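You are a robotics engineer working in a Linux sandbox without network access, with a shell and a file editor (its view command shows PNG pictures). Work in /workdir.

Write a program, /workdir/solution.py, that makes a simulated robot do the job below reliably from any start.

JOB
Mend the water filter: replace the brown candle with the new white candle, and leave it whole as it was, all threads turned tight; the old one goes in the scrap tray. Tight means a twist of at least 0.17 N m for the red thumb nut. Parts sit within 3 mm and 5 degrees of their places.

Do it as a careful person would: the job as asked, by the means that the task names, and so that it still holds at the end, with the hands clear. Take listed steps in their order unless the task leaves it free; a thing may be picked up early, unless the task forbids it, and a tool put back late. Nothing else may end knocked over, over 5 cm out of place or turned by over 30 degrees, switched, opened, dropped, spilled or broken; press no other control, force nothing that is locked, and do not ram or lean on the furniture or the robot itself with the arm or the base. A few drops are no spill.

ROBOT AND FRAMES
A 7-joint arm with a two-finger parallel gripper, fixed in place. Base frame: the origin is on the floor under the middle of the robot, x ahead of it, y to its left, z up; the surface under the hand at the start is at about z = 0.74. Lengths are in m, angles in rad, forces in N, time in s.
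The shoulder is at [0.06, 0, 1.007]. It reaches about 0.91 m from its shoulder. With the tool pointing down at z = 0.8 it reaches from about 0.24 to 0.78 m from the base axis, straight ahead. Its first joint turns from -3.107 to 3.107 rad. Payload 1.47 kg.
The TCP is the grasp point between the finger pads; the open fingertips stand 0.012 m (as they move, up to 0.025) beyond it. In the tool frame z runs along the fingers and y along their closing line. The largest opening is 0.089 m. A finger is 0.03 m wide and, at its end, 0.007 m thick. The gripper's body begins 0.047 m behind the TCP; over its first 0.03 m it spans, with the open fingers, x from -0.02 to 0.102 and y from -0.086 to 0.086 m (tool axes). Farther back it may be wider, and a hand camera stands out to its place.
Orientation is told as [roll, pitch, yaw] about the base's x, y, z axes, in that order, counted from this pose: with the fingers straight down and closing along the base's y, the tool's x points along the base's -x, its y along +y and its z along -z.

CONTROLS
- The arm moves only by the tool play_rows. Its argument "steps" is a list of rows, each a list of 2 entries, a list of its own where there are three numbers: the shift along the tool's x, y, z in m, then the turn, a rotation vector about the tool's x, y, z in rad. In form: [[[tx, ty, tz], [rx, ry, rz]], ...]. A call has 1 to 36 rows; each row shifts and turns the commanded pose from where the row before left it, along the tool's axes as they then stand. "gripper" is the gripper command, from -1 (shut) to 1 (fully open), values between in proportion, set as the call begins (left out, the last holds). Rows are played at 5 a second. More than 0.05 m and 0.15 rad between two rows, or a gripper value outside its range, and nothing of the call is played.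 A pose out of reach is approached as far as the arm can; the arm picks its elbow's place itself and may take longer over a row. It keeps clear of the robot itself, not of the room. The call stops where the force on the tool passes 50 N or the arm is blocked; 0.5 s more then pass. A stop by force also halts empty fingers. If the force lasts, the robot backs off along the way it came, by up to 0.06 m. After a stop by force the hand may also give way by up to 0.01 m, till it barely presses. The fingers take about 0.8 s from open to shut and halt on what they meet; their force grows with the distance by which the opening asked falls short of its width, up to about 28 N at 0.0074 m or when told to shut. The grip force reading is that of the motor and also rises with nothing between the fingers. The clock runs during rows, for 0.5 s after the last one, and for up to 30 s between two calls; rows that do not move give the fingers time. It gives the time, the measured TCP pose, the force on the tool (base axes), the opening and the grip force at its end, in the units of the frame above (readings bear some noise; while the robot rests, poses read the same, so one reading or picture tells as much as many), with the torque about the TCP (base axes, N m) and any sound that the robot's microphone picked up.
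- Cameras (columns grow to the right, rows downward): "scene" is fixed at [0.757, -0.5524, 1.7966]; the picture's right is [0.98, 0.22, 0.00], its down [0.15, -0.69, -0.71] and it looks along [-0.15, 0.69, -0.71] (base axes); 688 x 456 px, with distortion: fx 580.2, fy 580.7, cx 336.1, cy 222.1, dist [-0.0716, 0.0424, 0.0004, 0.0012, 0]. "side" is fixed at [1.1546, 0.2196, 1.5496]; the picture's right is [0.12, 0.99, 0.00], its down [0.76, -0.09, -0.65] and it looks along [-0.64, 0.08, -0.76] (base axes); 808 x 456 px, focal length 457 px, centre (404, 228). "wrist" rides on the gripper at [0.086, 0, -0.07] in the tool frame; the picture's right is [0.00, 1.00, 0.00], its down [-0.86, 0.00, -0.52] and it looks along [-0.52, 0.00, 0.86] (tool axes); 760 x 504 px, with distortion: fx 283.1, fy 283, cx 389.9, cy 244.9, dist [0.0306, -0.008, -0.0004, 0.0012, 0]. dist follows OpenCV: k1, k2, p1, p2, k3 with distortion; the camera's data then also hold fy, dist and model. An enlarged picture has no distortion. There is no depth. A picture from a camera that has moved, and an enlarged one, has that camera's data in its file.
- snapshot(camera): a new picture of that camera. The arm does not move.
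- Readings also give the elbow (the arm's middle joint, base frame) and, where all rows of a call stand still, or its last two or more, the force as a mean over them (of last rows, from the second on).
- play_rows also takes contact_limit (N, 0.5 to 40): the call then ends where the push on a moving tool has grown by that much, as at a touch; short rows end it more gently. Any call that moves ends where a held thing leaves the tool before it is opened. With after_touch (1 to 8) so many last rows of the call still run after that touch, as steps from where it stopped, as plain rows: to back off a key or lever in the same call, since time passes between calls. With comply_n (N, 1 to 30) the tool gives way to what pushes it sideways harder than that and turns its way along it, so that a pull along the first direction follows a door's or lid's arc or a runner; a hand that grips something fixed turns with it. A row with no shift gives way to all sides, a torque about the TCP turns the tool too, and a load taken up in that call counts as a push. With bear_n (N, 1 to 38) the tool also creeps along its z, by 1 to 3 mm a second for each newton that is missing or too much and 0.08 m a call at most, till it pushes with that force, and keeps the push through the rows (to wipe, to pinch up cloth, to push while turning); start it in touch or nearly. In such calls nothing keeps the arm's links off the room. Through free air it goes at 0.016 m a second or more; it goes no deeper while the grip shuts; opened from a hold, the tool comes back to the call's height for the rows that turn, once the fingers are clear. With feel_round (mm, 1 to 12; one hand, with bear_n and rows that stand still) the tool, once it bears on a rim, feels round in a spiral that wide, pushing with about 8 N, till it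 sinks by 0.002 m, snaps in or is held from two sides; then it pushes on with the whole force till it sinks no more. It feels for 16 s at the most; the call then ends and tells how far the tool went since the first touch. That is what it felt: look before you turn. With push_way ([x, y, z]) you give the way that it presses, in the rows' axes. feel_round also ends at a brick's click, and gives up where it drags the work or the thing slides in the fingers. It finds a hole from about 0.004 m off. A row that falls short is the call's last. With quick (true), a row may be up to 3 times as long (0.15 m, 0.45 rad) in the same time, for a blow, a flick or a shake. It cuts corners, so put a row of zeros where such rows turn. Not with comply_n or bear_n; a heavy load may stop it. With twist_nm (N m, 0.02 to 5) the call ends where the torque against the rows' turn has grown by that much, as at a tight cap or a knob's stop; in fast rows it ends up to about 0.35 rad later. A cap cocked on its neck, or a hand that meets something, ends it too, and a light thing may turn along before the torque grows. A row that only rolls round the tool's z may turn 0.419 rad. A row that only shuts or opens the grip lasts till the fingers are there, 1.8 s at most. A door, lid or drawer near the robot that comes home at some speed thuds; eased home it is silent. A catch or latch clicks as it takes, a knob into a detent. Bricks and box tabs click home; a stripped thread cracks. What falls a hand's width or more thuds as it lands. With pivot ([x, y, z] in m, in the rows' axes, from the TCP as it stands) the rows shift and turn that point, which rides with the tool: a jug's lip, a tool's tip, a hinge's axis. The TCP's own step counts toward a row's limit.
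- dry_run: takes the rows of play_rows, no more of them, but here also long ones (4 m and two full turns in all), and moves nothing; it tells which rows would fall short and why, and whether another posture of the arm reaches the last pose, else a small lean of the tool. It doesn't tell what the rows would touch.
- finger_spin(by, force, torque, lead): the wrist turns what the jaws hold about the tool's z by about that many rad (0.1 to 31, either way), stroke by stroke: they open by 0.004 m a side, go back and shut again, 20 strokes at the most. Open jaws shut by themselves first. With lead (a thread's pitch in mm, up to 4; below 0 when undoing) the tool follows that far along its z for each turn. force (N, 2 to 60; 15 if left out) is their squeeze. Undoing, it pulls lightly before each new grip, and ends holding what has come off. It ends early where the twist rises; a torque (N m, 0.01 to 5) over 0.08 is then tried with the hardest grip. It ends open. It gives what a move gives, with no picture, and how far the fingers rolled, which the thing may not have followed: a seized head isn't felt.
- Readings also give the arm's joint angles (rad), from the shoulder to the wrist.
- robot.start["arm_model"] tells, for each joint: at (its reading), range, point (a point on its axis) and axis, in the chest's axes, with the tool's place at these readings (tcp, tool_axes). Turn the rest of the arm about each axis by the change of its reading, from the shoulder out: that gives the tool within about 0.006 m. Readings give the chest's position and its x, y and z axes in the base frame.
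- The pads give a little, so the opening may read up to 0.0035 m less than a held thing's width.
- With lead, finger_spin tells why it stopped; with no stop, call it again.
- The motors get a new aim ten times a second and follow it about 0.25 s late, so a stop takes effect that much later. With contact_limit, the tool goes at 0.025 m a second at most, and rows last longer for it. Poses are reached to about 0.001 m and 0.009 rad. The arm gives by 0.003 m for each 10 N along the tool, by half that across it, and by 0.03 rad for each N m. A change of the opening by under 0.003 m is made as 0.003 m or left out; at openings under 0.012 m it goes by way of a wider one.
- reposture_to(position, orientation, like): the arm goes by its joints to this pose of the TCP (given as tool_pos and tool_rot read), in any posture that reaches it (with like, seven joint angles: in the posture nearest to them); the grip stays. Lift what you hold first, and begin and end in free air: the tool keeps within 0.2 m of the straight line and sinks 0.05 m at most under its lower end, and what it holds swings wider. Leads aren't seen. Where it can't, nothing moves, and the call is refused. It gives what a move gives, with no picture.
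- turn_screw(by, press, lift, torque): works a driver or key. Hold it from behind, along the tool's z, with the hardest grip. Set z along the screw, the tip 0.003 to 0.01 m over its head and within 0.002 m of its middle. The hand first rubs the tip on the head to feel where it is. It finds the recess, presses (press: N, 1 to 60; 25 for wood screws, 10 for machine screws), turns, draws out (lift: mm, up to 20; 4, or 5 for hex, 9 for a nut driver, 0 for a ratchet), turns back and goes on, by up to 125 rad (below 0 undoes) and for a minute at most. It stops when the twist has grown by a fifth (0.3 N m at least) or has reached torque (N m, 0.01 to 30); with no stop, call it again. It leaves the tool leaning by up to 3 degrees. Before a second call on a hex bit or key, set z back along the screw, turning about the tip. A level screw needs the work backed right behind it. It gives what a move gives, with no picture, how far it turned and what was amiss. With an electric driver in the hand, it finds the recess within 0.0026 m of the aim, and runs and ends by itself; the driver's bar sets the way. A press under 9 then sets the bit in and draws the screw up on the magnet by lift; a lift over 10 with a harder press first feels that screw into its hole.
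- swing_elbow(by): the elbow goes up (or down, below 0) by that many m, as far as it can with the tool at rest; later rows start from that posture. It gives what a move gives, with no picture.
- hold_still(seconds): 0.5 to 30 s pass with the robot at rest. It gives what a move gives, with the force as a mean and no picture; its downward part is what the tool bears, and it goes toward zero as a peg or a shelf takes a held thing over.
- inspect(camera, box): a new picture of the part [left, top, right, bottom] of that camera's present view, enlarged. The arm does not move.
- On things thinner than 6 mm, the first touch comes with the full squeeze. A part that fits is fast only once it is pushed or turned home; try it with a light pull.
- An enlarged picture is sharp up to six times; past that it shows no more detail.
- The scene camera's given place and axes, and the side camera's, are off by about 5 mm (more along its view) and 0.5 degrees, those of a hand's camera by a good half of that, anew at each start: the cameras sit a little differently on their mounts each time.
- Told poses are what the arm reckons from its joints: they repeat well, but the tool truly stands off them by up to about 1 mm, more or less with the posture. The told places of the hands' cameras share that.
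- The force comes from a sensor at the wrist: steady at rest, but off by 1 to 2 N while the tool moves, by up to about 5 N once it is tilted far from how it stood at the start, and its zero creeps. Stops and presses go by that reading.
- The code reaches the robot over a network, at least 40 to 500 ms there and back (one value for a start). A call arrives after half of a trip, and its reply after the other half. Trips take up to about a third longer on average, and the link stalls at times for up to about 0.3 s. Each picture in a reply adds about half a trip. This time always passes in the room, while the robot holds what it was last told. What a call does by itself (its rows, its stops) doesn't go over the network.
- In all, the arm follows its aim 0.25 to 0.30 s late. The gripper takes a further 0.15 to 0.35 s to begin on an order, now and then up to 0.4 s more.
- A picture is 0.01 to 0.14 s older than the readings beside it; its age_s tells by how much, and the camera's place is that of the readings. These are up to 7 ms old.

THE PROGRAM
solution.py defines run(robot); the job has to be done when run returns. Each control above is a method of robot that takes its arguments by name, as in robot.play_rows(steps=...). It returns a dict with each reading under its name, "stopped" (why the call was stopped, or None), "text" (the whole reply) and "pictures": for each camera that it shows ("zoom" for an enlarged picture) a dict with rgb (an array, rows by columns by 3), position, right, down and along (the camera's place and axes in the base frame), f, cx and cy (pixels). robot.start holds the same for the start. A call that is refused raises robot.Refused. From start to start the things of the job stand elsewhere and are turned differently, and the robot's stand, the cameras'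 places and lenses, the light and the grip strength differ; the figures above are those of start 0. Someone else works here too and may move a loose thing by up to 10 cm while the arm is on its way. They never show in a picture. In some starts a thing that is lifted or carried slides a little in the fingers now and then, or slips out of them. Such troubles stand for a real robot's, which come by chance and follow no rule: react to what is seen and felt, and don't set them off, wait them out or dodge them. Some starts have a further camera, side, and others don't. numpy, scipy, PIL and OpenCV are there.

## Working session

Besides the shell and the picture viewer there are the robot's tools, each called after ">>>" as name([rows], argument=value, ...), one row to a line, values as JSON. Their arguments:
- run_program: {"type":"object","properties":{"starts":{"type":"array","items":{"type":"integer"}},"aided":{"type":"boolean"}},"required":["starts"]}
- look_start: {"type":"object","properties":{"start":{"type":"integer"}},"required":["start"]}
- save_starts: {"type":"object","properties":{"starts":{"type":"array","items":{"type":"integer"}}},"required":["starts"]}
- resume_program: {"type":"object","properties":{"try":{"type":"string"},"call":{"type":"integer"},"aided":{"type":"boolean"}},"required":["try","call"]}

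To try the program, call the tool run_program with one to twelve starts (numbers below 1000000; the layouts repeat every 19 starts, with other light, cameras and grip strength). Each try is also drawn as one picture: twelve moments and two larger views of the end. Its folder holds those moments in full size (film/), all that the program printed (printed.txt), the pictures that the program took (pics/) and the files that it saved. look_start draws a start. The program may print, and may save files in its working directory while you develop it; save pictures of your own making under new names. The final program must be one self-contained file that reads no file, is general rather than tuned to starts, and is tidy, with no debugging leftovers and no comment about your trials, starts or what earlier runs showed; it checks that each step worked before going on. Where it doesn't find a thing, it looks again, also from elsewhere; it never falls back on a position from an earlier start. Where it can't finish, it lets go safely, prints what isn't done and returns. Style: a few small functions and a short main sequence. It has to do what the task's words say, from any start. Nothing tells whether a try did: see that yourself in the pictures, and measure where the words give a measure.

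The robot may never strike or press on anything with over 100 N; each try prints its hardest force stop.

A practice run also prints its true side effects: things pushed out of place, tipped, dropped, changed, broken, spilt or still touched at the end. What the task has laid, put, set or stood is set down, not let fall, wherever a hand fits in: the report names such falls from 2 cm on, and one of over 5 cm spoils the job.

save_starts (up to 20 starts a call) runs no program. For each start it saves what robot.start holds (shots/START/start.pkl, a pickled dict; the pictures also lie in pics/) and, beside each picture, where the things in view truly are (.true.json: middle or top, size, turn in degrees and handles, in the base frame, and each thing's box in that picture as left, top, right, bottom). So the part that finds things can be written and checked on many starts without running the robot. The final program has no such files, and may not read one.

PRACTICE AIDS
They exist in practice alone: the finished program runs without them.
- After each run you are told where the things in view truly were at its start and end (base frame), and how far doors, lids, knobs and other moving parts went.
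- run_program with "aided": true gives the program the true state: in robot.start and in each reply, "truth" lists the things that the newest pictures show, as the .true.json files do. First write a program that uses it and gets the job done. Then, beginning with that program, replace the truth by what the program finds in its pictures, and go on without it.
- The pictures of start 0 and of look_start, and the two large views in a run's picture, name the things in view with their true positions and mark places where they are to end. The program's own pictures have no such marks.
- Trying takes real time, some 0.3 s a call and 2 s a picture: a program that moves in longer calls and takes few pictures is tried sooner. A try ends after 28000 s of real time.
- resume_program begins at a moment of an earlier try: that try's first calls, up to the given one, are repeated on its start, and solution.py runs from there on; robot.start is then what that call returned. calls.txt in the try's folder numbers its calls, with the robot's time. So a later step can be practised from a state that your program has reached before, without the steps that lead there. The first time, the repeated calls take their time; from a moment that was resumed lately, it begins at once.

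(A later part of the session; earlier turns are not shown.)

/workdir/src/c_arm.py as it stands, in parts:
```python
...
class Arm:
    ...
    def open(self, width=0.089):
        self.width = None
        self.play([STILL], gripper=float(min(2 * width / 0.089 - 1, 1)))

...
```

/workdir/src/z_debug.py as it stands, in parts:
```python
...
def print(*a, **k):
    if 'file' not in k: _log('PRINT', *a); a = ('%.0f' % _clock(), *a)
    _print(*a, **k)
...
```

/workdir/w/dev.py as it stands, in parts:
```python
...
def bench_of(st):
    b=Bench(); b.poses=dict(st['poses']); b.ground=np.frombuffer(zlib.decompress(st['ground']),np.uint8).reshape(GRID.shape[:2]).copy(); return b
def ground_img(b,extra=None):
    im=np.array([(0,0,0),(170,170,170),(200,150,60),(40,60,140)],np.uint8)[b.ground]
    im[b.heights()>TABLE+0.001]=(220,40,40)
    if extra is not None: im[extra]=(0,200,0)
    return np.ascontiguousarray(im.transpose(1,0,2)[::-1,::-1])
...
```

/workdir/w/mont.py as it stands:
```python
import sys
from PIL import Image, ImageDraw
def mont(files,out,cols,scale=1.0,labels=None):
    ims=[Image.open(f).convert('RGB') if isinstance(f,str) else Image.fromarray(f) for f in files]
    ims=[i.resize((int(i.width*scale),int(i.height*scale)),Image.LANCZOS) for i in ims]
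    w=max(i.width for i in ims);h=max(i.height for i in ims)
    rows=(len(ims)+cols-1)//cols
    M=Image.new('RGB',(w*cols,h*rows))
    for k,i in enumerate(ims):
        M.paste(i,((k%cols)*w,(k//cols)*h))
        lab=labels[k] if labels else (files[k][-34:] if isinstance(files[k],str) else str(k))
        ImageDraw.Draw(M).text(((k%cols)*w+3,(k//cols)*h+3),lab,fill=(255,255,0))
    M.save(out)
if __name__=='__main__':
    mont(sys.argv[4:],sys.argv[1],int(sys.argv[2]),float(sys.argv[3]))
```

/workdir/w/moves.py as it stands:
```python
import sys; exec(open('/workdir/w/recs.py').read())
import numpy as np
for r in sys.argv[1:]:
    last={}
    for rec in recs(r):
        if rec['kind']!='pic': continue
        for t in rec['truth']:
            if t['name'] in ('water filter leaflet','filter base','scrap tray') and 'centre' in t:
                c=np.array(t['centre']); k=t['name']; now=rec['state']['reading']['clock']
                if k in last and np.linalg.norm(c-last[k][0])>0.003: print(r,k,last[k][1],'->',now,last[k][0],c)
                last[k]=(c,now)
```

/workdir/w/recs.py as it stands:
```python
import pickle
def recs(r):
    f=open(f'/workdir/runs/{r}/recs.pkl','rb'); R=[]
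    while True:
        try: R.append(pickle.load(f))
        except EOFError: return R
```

```bash
cd /workdir; cat > w/path.py <<'E'
import sys; exec(open('/workdir/w/recs.py').read())
import numpy as np
r=sys.argv[1]; t0,t1=float(sys.argv[2]),float(sys.argv[3])
for rec in recs(r):
    st=rec['state']; q=st['reading']
    if rec['kind']=='pic' and t0<=q['clock']<=t1:
        print('%.0f'%q['clock'],rec['pic'],[c[0] for c in rec['chain'][:4]],np.round(q['tool_pos'],3),np.round(q['tool_rot'],2),np.round(q['joint angles'],1),np.round(q['elbow'],2),[(t['name'],t.get('turned_to',t.get('centre'))) for t in rec['truth'] if sys.argv[4] in t['name']] if len(sys.argv)>4 else '')
E
python3 w/path.py 022_start3 0 1100 'lamp shade' | cut -c1-250 | grep -n "lamp"; grep -v "^ *[0-9.]* *\. " runs/022_start3/log.txt | cut -c1-170 | sed -n 1,200p | grep -v "true\|best\|fit "
```

```text
9:62 9 ['close_up', 'glance', 'find', 'survey'] [0.428 0.309 0.936] [-0.    0.   -0.79] [ 0.4  0.1  0.3  2.  -0.   1.  -1.6] [0.12 0.04 1.3 ] [('lamp shade', [0.327, 0.7, 0.979])]
16:208 17 ['close_up', 'search', 'g', 'find'] [0.344 0.276 0.935] [ 0.   -0.    2.91] [-0.3 -0.4  1.   2.3  0.4  1.1  0.7] [-0.01  0.07  1.29] [('lamp shade', [0.327, 0.7, 0.979])]
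17:212 18 ['close_up', 'search', 'g', 'find'] [0.344 0.276 0.936] [ 0.    0.   -1.37] [ 0.1 -0.3  0.7  2.4  0.2  1.  -1.2] [0.02 0.03 1.3 ] [('lamp shade', [0.327, 0.7, 0.979])]
45:599 48 ['close_up', 'search', 'g', 'find'] [0.356 0.28  0.935] [-0.   0.   2.9] [ 0.6 -0.2  0.1  2.3  0.   1.   1. ] [0.06 0.01 1.31] [('lamp shade', [0.327, 0.7, 0.979])]
46:603 49 ['close_up', 'search', 'g', 'find'] [0.356 0.28  0.935] [-0.    0.   -1.38] [ 0.8 -0.2 -0.   2.3  0.   1.  -1. ] [0.06 0.   1.3 ] [('lamp shade', [0.327, 0.7, 0.979])]
71:841 74 ['close_up', 'glance', 'find', 'until'] [0.423 0.307 0.936] [ 0.   0.  -0.8] [ 0.9  0.1 -0.2  2.1  0.   1.  -1.7] [0.11 0.05 1.3 ] [('lamp shade', [0.327, 0.7, 0.979])]
72:849 75 ['close_up', 'glance', 'reach_for', 'pick'] [0.469 0.346 0.87 ] [ 0.01 -0.   -1.58] [ 1.   0.3 -0.3  1.9  0.1  0.9 -0.9] [0.15 0.11 1.27] [('lamp shade', [0.327, 0.7, 0.979])]
73:897 77 ['overviews', 'clues', 'search', 'g'] [0.251 0.342 1.089] [-0.   0.  -0.8] [ 1.  -0.3  0.   2.   0.   1.4 -1.3] [ 0.04 -0.03  1.3 ] [('lamp shade', [0.327, 0.7, 0.979])]
74:903 78 ['close_up', 'search', 'g', 'find'] [0.247 0.383 0.936] [ 0.    0.   -3.03] [ 0.8 -0.1  0.3  2.3  0.   1.   1. ] [0.06 0.02 1.3 ] [('lamp shade', [0.327, 0.7, 0.979])]
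75:907 79 ['close_up', 'search', 'g', 'find'] [0.247 0.383 0.935] [ 0.    0.   -1.02] [ 0.9 -0.1  0.2  2.3  0.   1.  -1. ] [0.06 0.02 1.3 ] [('lamp shade', [0.327, 0.7, 0.979])]
76:927 80 ['close_up', 'glance', 'reach_for', 'pick'] [0.248 0.338 0.819] [-0.   -0.5   1.57] [ 1.1 -0.1  0.   2.7  1.4  0.2  1.4] [0.07 0.02 1.3 ] [('lamp shade', [0.327, 0.7, 0.979])]
77:946 81 ['park', 'g', '<lambda>', 'action'] [0.364 0.374 0.969] [-0.    0.    1.56] [ 0.6  0.   0.3  2.  -0.   1.1  2.5] [0.1  0.05 1.3 ] [('lamp shade', [0.327, 0.7, 0.979])]
78:946 82 ['check_grip', '_c', '_c2', 'park'] [0.364 0.374 0.969] [-0.    0.    1.56] [ 0.6  0.   0.3  2.  -0.   1.1  2.5] [0.1  0.05 1.3 ] [('lamp shade', [0.327, 0.7, 0.979])]
79:973 83 ['close_up', 'glance', 'find', 'until'] [0.303 0.412 0.935] [ 0.   0.  -0.8] [ 0.6  0.1  0.4  2.1 -0.   1.  -1.3] [0.1  0.06 1.3 ] [('lamp shade', [0.325, 0.724, 0.948])]
80:977 84 ['close_up', 'glance', 'reach_for', 'pick'] [0.303 0.412 0.87 ] [ 0.   -0.   -0.79] [ 0.6  0.2  0.4  2.2 -0.1  0.8 -1.2] [0.12 0.07 1.29] [('lamp shade', [0.325, 0.724, 0.948])]
   0.0  survey 
   0.0   unwind 
  61.9  CALL 24
  61.9  set_aside left nut 
  64.3   pick left nut 
 164.7   park (-0.0008 0.0000 -0.0270 y-0.65 t0.00)
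 191.9    INJECT nut side [('red thumb nut', [0.347, 0.274, 0.747], 0), ('red thumb nut', [0.613, 0.134, 0.88], 0)]
 191.9   PRINT The left nut: injected drop nut side. Trying again.
 191.9   back_off 
 195.3   search left nut 
 212.5  CALL 103
 212.5  set_aside right nut 
 221.5   pick right nut 
 320.3   park (-0.0000 0.0000 -0.0265 y-0.49 t0.00)
 345.9    INJECT nut flip [('red thumb nut', [0.347, 0.274, 0.747], 0), ('red thumb nut', [0.565, -0.021, 0.747], 180)]
 345.9   PRINT The right nut: injected drop nut flip. Trying again.
 345.9   back_off 
 349.1   search right nut 
 368.2   pick right nut 
 395.3   PRINT The right nut: the fingers did not close on it. Trying again.
 395.3   back_off 
 403.1   search right nut 
 417.7   pick right nut 
 449.8   park (0.0029 0.0000 -0.0163 y-1.96 t2.80)
 468.4    release (0.0034 -0.0006 -0.0161 y-1.97 t2.76)
 481.7   pick right nut 
 510.0   park (0.0084 -0.0000 -0.0220 y-1.42 t1.21)
 528.6    release (0.0116 0.0000 -0.0267 y-1.39 t1.12)
 540.5  CALL 271
 540.5  set_aside housing 
 542.5   pick housing 
 560.0   park (-0.0008 -0.0000 -0.0899 y-0.00 t0.00)
 583.6    INJECT housing topple [('filter housing', [0.414, 0.248, 0.783], 71)]
 583.6   PRINT The housing: injected drop housing topple. Trying again.
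 583.6   back_off 
 586.8   search housing 
 603.0   pick housing 
 631.9   park (-0.0183 0.0000 -0.0873 y-0.01 t0.25)
 654.7    release (-0.0625 -0.0014 -0.0905 y-0.05 t0.66)
 664.2   search housing 
 678.9   pick housing 
 705.6   park (-0.0175 -0.0000 -0.0867 y0.01 t0.24)
 727.6    release (-0.0612 0.0006 -0.0897 y0.10 t0.65)
 736.5   search housing 
 749.2   pick housing 
 775.5   park (-0.0175 -0.0000 -0.0865 y0.00 t0.24)
 791.9    release (-0.0169 0.0001 -0.0844 y0.00 t0.24)
 799.5  CALL 423
 799.5  throw_out brown candle 
 801.3   pick brown candle 
 819.4   scrap (-0.0001 -0.0000 -0.0749 y0.00 t0.00)
 833.1    release (0.0002 0.0003 -0.0757 y0.00 t0.02)
 838.2  CALL 452
 838.2  put_on white candle 
 841.4   pick white candle 
 886.9   INJECT white topple [('white candle', [0.247, 0.381, 0.758], 90), ('brown candle', [0.743, 0.034, 0.784], 0)]
 886.9   PRINT The white candle: injected drop white topple. Trying again.
 886.9   back_off 
 890.2   search white candle 
 907.4   pick white candle 
 942.3   park (0.0434 0.0000 -0.0377 y-1.57 t1.07)
 960.1    release (0.0428 0.0002 -0.0368 y-1.57 t1.07)
 972.8   pick white candle 
 991.3   mount_part (-0.0001 -0.0000 -0.0751 y0.80 t0.00)
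1005.6    release (0.0006 -0.0002 -0.0747 y0.80 t0.00)
```

```bash
cd /workdir; sed -n '/put_on white/,$p' runs/022_start8/log.txt | cut -c1-200 | head -50;  sed -n '/white topple/,$p' runs/022_start9/log.txt | cut -c1-200 | head -50
```

```text
 701.8  put_on white candle 
 704.6   fit blue+white 0.84 (0.4644 0.3903 0.7400 y-0.13 t0.00) d [ 0.2 -0.2  0. ] d055
 704.6      true white candle [0.4 0.3 0. ] tilt 0 0
 704.6   pick white candle 
 709.1    fit blue+white 0.85 (0.4642 0.3903 0.7400 y-0.12 t0.00) d [-0.2  0.   0. ] d056
 709.1       true white candle [0.2 0.3 0. ] tilt 0 0
 722.4    . 15 [0.4637, 0.3891, 0.9512] j7 -1.719 F [-0.8, -0.8, 0.1] T -0.01 o 0.0 20.2 stopped in row 12: the held thing left the tool; t
 722.4   PRINT The white candle: it slipped in the fingers. Trying again.
 722.4   back_off 
 725.6   search white candle 
 727.2    best blue+white 36 0.6s 0.71 (0.4750 0.3414 0.7583 y-0.37 t1.57) d057
 738.6    best blue+white 111 3.8s 0.73 (0.4762 0.3416 0.7575 y-0.36 t1.58) d058
 738.6    best blue+white 108 3.0s 0.74 (0.4760 0.3415 0.7569 y-0.36 t1.57) d059
 738.6    best blue+white 3 0.2s 0.09 (0.5662 0.2799 0.7364 y-0.69 t0.00) d060
 738.6       true white candle [0.  0.  0.3] tilt 90 90
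 738.6   pick white candle 
 759.9    fit blue+white 0.75 (0.4757 0.3408 0.7583 y-0.36 t1.57) d [-0.3 -0.6  0. ] d061
 759.9       true white candle [-0.4 -0.6  0.3] tilt 90 90
 765.5    . 11 4 [0.4554, 0.2842, 0.7906] j7 1.915 F [-0.9, -0.8, 1.3] T -0.01 o 0.0559 0.1 stopped in row 9: the force on the tool changed by
 765.5   PRINT The white candle: the fingers met something on their way. Trying again.
 765.5   back_off 
 778.8   fit blue+white 0.86 (0.4757 0.3420 0.7583 y-0.36 t1.57) d [-0.   1.2  0. ] d062
 778.8      true white candle [-0.4  0.6  0.3] tilt 90 90
 778.8   pick white candle 
 794.2    fit blue+white 0.72 (0.4757 0.3410 0.7583 y-0.36 t1.57) d [ 0.1 -1.   0. ] d063
 794.2       true white candle [-0.4 -0.4  0.3] tilt 90 90
 799.7    . 11 4 [0.455, 0.284, 0.7908] j7 1.936 F [-1.2, -1.0, 1.6] T -0.01 o 0.0559 0.1 stopped in row 9: the force on the tool changed by
 799.7   PRINT The white candle: the fingers met something on their way. Trying again.
 799.7   back_off 
 813.4   fit blue+white 0.86 (0.4755 0.3419 0.7583 y-0.36 t1.57) d [-0.2  0.9  0. ] d064
 813.4      true white candle [-0.6  0.5  0.3] tilt 90 90
 813.4   pick white candle 
 822.4    fit blue+white 0.65 (0.4758 0.3415 0.7583 y-0.36 t1.57) d [ 0.3 -0.5  0. ] d065
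 822.4       true white candle [-0.2  0.   0.3] tilt 90 90
 827.9    . 10 4 [0.4581, 0.2958, 0.7917] j7 -0.623 F [-1.2, -0.9, 1.8] T 0.0 o 0.0559 0.0 stopped in row 8: the force on the tool changed by
 827.9   PRINT The white candle: the fingers met something on their way. Trying again.
 827.9   back_off 
 834.9   fit blue+white 0.86 (0.4756 0.3420 0.7583 y-0.36 t1.57) d [-0.2  0.6  0. ] d066
 834.9      true white candle [-0.5  0.6  0.3] tilt 90 90
 834.9   pick white candle 
 850.1    fit blue+white 0.75 (0.4760 0.3412 0.7583 y-0.36 t1.57) d [ 0.3 -0.8  0. ] d067
 850.1       true white candle [-0.2 -0.2  0.3] tilt 90 90
 855.6    . 11 4 [0.4541, 0.2862, 0.791] j7 2.004 F [-1.2, -0.7, 1.8] T 0.01 o 0.0556 0.0 stopped in row 9: the force on the tool changed by
 855.6   PRINT The white candle: the fingers met something on their way. Trying again.
 855.6   back_off 
 869.7   fit blue+white 0.88 (0.4757 0.3418 0.7583 y-0.36 t1.57) d [-0.2  0.6  0. ] d068
 869.7      true white candle [-0.4  0.4  0.3] tilt 90 90
 869.7   pick white candle 
 878.7    fit blue+white 0.66 (0.4760 0.3413 0.7583 y-0.36 t1.57) d [ 0.3 -0.5  0. ] d069
 878.7       true white candle [-0.1 -0.1  0.3] tilt 90 90
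 654.2   INJECT white topple [('white candle', [0.209, 0.508, 0.758], 90), ('brown candle', [0.625, 0.177, 0.784], 0)]
 654.2   PRINT The white candle: injected drop white topple. Trying again.
 654.2   back_off 
 658.1   search white candle 
 663.2    best blue+white 24 0.5s 0.90 (0.1880 0.5433 0.7583 y0.51 t1.57) d045
 674.7    best blue+white 87 3.0s 0.84 (0.1893 0.5431 0.7570 y0.51 t1.58) d046
 674.7    best blue+white 84 2.8s 0.83 (0.1894 0.5430 0.7566 y0.51 t1.57) d047
 674.7    best blue+white 3 0.0s 0.00 (0.5423 0.3339 0.7699 y-0.76 t0.00) d048
 674.7       true white candle [-0.1  0.1  0.3] tilt 90 90
 674.7   pick white candle 
 696.0    fit blue+white 0.72 (0.1896 0.5424 0.7583 y0.51 t1.57) d [ 0.2 -0.6  0. ] d049
 696.0       true white candle [ 0.1 -0.5  0.3] tilt 90 90
 712.8   park (0.0436 -0.0000 -0.0386 y-1.57 t1.07)
 717.3    best blue+white 9 0.3s 0.73 (0.0442 0.0002 -0.0387 y-1.58 t1.07) d050
 717.3       true white candle [ 0.1 -0.3  0.6] tilt 62 61
 733.1    . 14 6 [0.4584, 0.4432, 0.8414] j7 -1.484 F [-0.9, 1.1, -1.6] T 0.0 o 0.0356 27.5 stopped in row 14: the force on the tool changed b
 733.1   PRINT The white candle: the hand met something on its way down. Trying again.
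 733.1   back_off 
 738.1   park (0.0442 0.0002 -0.0387 y-1.58 t1.07)
 742.0    best blue+white 9 0.3s 0.77 (0.0439 0.0001 -0.0384 y-1.57 t1.08) d051
 742.0       true white candle [-0.8  0.6  0.4] tilt 62 62
 754.6    . 14 6 [0.4634, 0.4502, 0.8622] j7 -1.855 F [0.5, 0.8, -0.3] T 0.12 o 0.0356 27.8 stopped in row 12: the force on the tool changed b
 754.6   PRINT The white candle: the hand met something on its way down. Trying again.
 754.6   back_off 
 759.2   park (0.0439 0.0001 -0.0384 y-1.57 t1.08)
 763.3    best blue+white 9 0.3s 0.73 (0.0436 0.0003 -0.0388 y-1.57 t1.08) d052
 763.3       true white candle [-1.   0.8  0.3] tilt 62 62
 779.5    . 7 3 [0.4722, 0.4484, 0.7974] j7 -1.946 F [0.7, 0.9, 0.5] T 0.1 o 0.0356 28.5 stopped in row 7: the force on the tool changed by
 779.5    release (0.0436 0.0003 -0.0388 y-1.57 t1.08)
 788.4   fit blue+white 0.83 (0.4594 0.4560 0.7407 y-2.15 t0.00) d [-1.1  0.4  0. ] d053
 788.4      true white candle [-0.6  1.   0.7] tilt 0 0
 788.4   pick white candle 
 796.8    fit blue+white 0.84 (0.4598 0.4560 0.7407 y-2.12 t0.00) d [0.4 0.  0. ] d054
 796.8       true white candle [-0.2  1.   0.7] tilt 0 0
 813.2   mount_part (-0.0002 0.0000 -0.0741 y-0.84 t0.00)
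 816.4    fit blue+brass+6 0.80 (0.5434 0.3149 0.7399 y-0.56 t0.00) d [  1.1 -19.    0. ] d055
 816.4       true base [-1.2 -0.3 -0.1] tilt 0 0
 816.4    best blue+white 9 0.3s 0.69 (0.0002 -0.0001 -0.0750 y-0.84 t0.00) d056
 816.4       true white candle [0.2 0.6 0.1] tilt 0 0
 828.6    . 17 5 [0.544, 0.3153, 0.8449] j7 -1.674 F [0.0, -0.1, 0.4] T -0.01 o 0.0356 27.8 stopped in row 17: the force on the tool changed b
 828.6    release (0.0002 -0.0001 -0.0750 y-0.84 t0.00)
 833.1   fit blue+brass+8 0.83 (0.5436 0.3145 0.7399 y-0.56 t0.00) d [ 0.3 -0.3  0. ] d057
 833.1      true base [-0.9 -0.7 -0.1] tilt 0 0
 833.1   fit blue+white 0.68 (0.5440 0.3149 0.7709 y-0.56 t0.00) d [0.3 0.3 1. ] d058
 833.1      true white candle [-1.  -0.1  0.9] tilt 0 0
 833.1  CALL 409
 833.1  put_on housing 
 836.7   fit blue+glass 0.86 (0.3388 0.4773 0.7403 y-1.31 t0.00) d [ 0.3 -0.2  0. ] d059
 836.7      true housing [-0.2  0.3  0.8] tilt 0 0
 836.7   pick housing 
```

```bash
cd /workdir; for f in runs/*/log.txt; do grep -H -B1 "PRINT.*slipped" $f | cut -c1-190; done | grep -v "^--" | sed 's/runs\///' | head -70; ls runs | wc -l
```

```text
012_start10/log.txt- 341.3    . 13 [0.5433, 0.3858, 0.9304] j7 -1.363 F [0.2, 0.4, 0.0] T 0.01 o 0.0 20.0 stopped in row 8: the held thing left the tool; th
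012_start10/log.txt: 341.3   PRINT The brown candle: it slipped in the fingers. Trying again.
012_start12/log.txt- 501.7    . 15 [0.488, 0.3088, 0.9397] j7 -2.169 F [0.3, 0.1, 0.3] T -0.03 o 0.0 14.5 stopped in row 11: the held thing left the tool; t
012_start12/log.txt: 501.7   PRINT The white candle: it slipped in the fingers. Trying again.
012_start12/log.txt-5147.6   . 1 [0.609, 0.1803, 0.9044] j7 -0.307 F [-0.4, 2.9, 1.1] T -0.06 o 0.0 22.2 stopped in row 1: the held thing left the tool; th
012_start12/log.txt:5147.6   PRINT The right nut: it slipped in the fingers. Trying again.
012_start17/log.txt- 354.0    . 13 [0.5959, 0.214, 0.9625] j7 -1.812 F [-0.8, 0.5, -0.1] T -0.02 o 0.0304 2.5 stopped in row 9: the held thing left the tool; th
012_start17/log.txt: 354.0   PRINT The housing: it slipped in the fingers. Trying again.
015_start101/log.txt- 409.0    . 13 [0.4712, -0.2443, 0.9009] j7 -2.189 F [0.6, -0.1, -0.2] T 0.02 o 0.0 20.6 stopped in row 5: the held thing left the tool; th
015_start101/log.txt: 409.0   PRINT The brown candle: it slipped in the fingers. Trying again.
015_start104/log.txt- 156.3    . 35 [0.5124, 0.1469, 0.9352] j7 -0.384 F [-0.3, -0.1, -0.1] T 0.0 o 0.0 22.8 stopped in row 13: the held thing left the tool; t
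015_start104/log.txt: 156.3   PRINT The left nut: it slipped in the fingers. Trying again.
017_start8/log.txt- 595.6    . 16 [0.3748, 0.4401, 0.9047] j7 -2.501 F [-0.2, -0.3, -0.4] T 0.0 o 0.0343 2.0 stopped in row 7: the held thing left the tool; th
017_start8/log.txt: 595.6   PRINT The housing: it slipped in the fingers. Trying again.
020_start12/log.txt- 725.9    . 18 [0.3124, 0.4234, 0.8853] j7 2.379 F [0.6, 2.8, -0.6] T -0.36 o 0.0364 2.3 stopped in row 8: the held thing left the tool; th
020_start12/log.txt: 725.9   PRINT The housing: it slipped in the fingers. Trying again.
020_start8/log.txt- 403.5    . 15 [0.3922, 0.2938, 0.8601] j7 1.943 F [-0.1, -0.1, -0.1] T -0.01 o 0.0 16.0 stopped in row 8: the held thing left the tool; th
020_start8/log.txt: 403.5   PRINT The right nut: it slipped in the fingers. Trying again.
022_start12/log.txt- 850.0    . 18 [0.4932, 0.3413, 0.9488] j7 1.92 F [0.4, 0.6, -0.4] T 0.0 o 0.0 23.2 stopped in row 16: the held thing left the tool; t
022_start12/log.txt: 850.0   PRINT The white candle: it slipped in the fingers. Trying again.
022_start8/log.txt- 178.4    . 9 [0.3482, 0.518, 0.9347] j7 -2.253 F [-1.0, 0.0, 0.3] T -0.14 o 0.0 23.0 stopped in row 9: the held thing left the tool; th
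022_start8/log.txt: 178.4   PRINT The left nut: it slipped in the fingers. Trying again.
022_start8/log.txt- 722.4    . 15 [0.4637, 0.3891, 0.9512] j7 -1.719 F [-0.8, -0.8, 0.1] T -0.01 o 0.0 20.2 stopped in row 12: the held thing left the tool; t
022_start8/log.txt: 722.4   PRINT The white candle: it slipped in the fingers. Trying again.
77
```

```bash
cd /workdir; python3 w/moves.py 022_start9 022_start5 022_start3 022_start12 022_start15 022_start8; python3 w/path.py 022_start9 710 800 | cut -c1-200; cat > w/t18.py <<'E'
exec(open('/workdir/w/dev.py').read())
R=[x for x in recs('022_start9') if x['kind']=='pic' and 715<x['state']['reading']['clock']<790]
for x in R: print(x['state']['reading']['clock'], x['state']['poses']['base'][:3,3].round(3), [(t['name'],t.get('centre'),t.get('yaw')) for t in x['truth'] if t['name'] in('filter base','water filter leaflet')])
b=bench_of(R[0]['state'])
Image.fromarray(cv2.resize(ground_img(b),None,fx=2,fy=2,interpolation=0)).save('w/m.png')
E
python3 w/t18.py; ls runs/022_start9/film
```

```text
022_start9 filter base 763.3 -> 788.4 [0.538 0.328 0.814] [0.54  0.308 0.814]
022_start8 water filter leaflet 216.6 -> 234.5 [0.55  0.566 0.883] [0.553 0.56  0.883]
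717 55 ['park', 'g', '<lambda>', 'action'] [0.439 0.45  0.969] [-0.    0.    2.08] [ 0.5  0.4  0.4  1.5 -0.2  1.2  2. ] [0.19 0.1  1.25] 
717 56 ['check_grip', '_c', '_c2', 'park'] [0.439 0.45  0.969] [-0.    0.    2.08] [ 0.5  0.4  0.4  1.5 -0.2  1.2  2. ] [0.19 0.1  1.25] 
742 57 ['park', 'g', '<lambda>', 'action'] [0.438 0.45  0.97 ] [ 0.   -0.   -1.58] [ 0.3  0.5  0.8  1.5 -0.4  1.3 -0.4] [0.22 0.08 1.24] 
742 58 ['check_grip', '_c', '_c2', 'park'] [0.438 0.45  0.97 ] [ 0.   -0.   -1.58] [ 0.3  0.5  0.8  1.5 -0.4  1.3 -0.4] [0.22 0.08 1.24] 
763 59 ['park', 'g', '<lambda>', 'action'] [0.437 0.447 0.97 ] [-0.    0.   -0.53] [ 0.2  0.6  1.   1.5 -0.5  1.3 -1.4] [0.24 0.07 1.24] 
763 60 ['check_grip', '_c', '_c2', 'park'] [0.437 0.447 0.97 ] [-0.    0.   -0.53] [ 0.2  0.6  1.   1.5 -0.5  1.3 -1.4] [0.24 0.07 1.24] 
788 61 ['close_up', 'glance', 'find', 'until'] [0.448 0.44  0.935] [ 0.    0.   -0.76] [ 0.2  0.6  0.9  1.6 -0.4  1.2 -1.3] [0.24 0.07 1.24] 
797 62 ['close_up', 'glance', 'reach_for', 'pick'] [0.46  0.455 0.87 ] [ 0.    0.   -1.28] [ 0.3  0.7  0.7  1.6 -0.5  1.1 -0.7] [0.25 0.1  1.21] 
717.3 [0.542 0.334 0.74 ] [('filter base', [0.538, 0.328, 0.814], -43.0), ('water filter leaflet', [0.49, 0.641, 0.883], -39.0)]
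717.3 [0.542 0.334 0.74 ] [('filter base', [0.538, 0.328, 0.814], -43.0), ('water filter leaflet', [0.49, 0.641, 0.883], -39.0)]
742.0 [0.542 0.334 0.74 ] [('filter base', [0.538, 0.328, 0.814], -43.0), ('water filter leaflet', [0.49, 0.641, 0.883], -39.0)]
742.0 [0.542 0.334 0.74 ] [('filter base', [0.538, 0.328, 0.814], -43.0), ('water filter leaflet', [0.49, 0.641, 0.883], -39.0)]
763.3 [0.542 0.334 0.74 ] [('filter base', [0.538, 0.328, 0.814], -43.0), ('water filter leaflet', [0.49, 0.641, 0.883], -39.0)]
763.3 [0.542 0.334 0.74 ] [('filter base', [0.538, 0.328, 0.814], -43.0), ('water filter leaflet', [0.49, 0.641, 0.883], -39.0)]
788.4 [0.542 0.334 0.74 ] [('filter base', [0.54, 0.308, 0.814], -31.0), ('water filter leaflet', [0.49, 0.641, 0.883], -39.0)]
00_0s.png
01_48s.png
02_86s.png
03_112s.png
04_163s.png
05_224s.png
06_317s.png
07_423s.png
08_562s.png
09_655s.png
10_775s.png
11_905s.png
```

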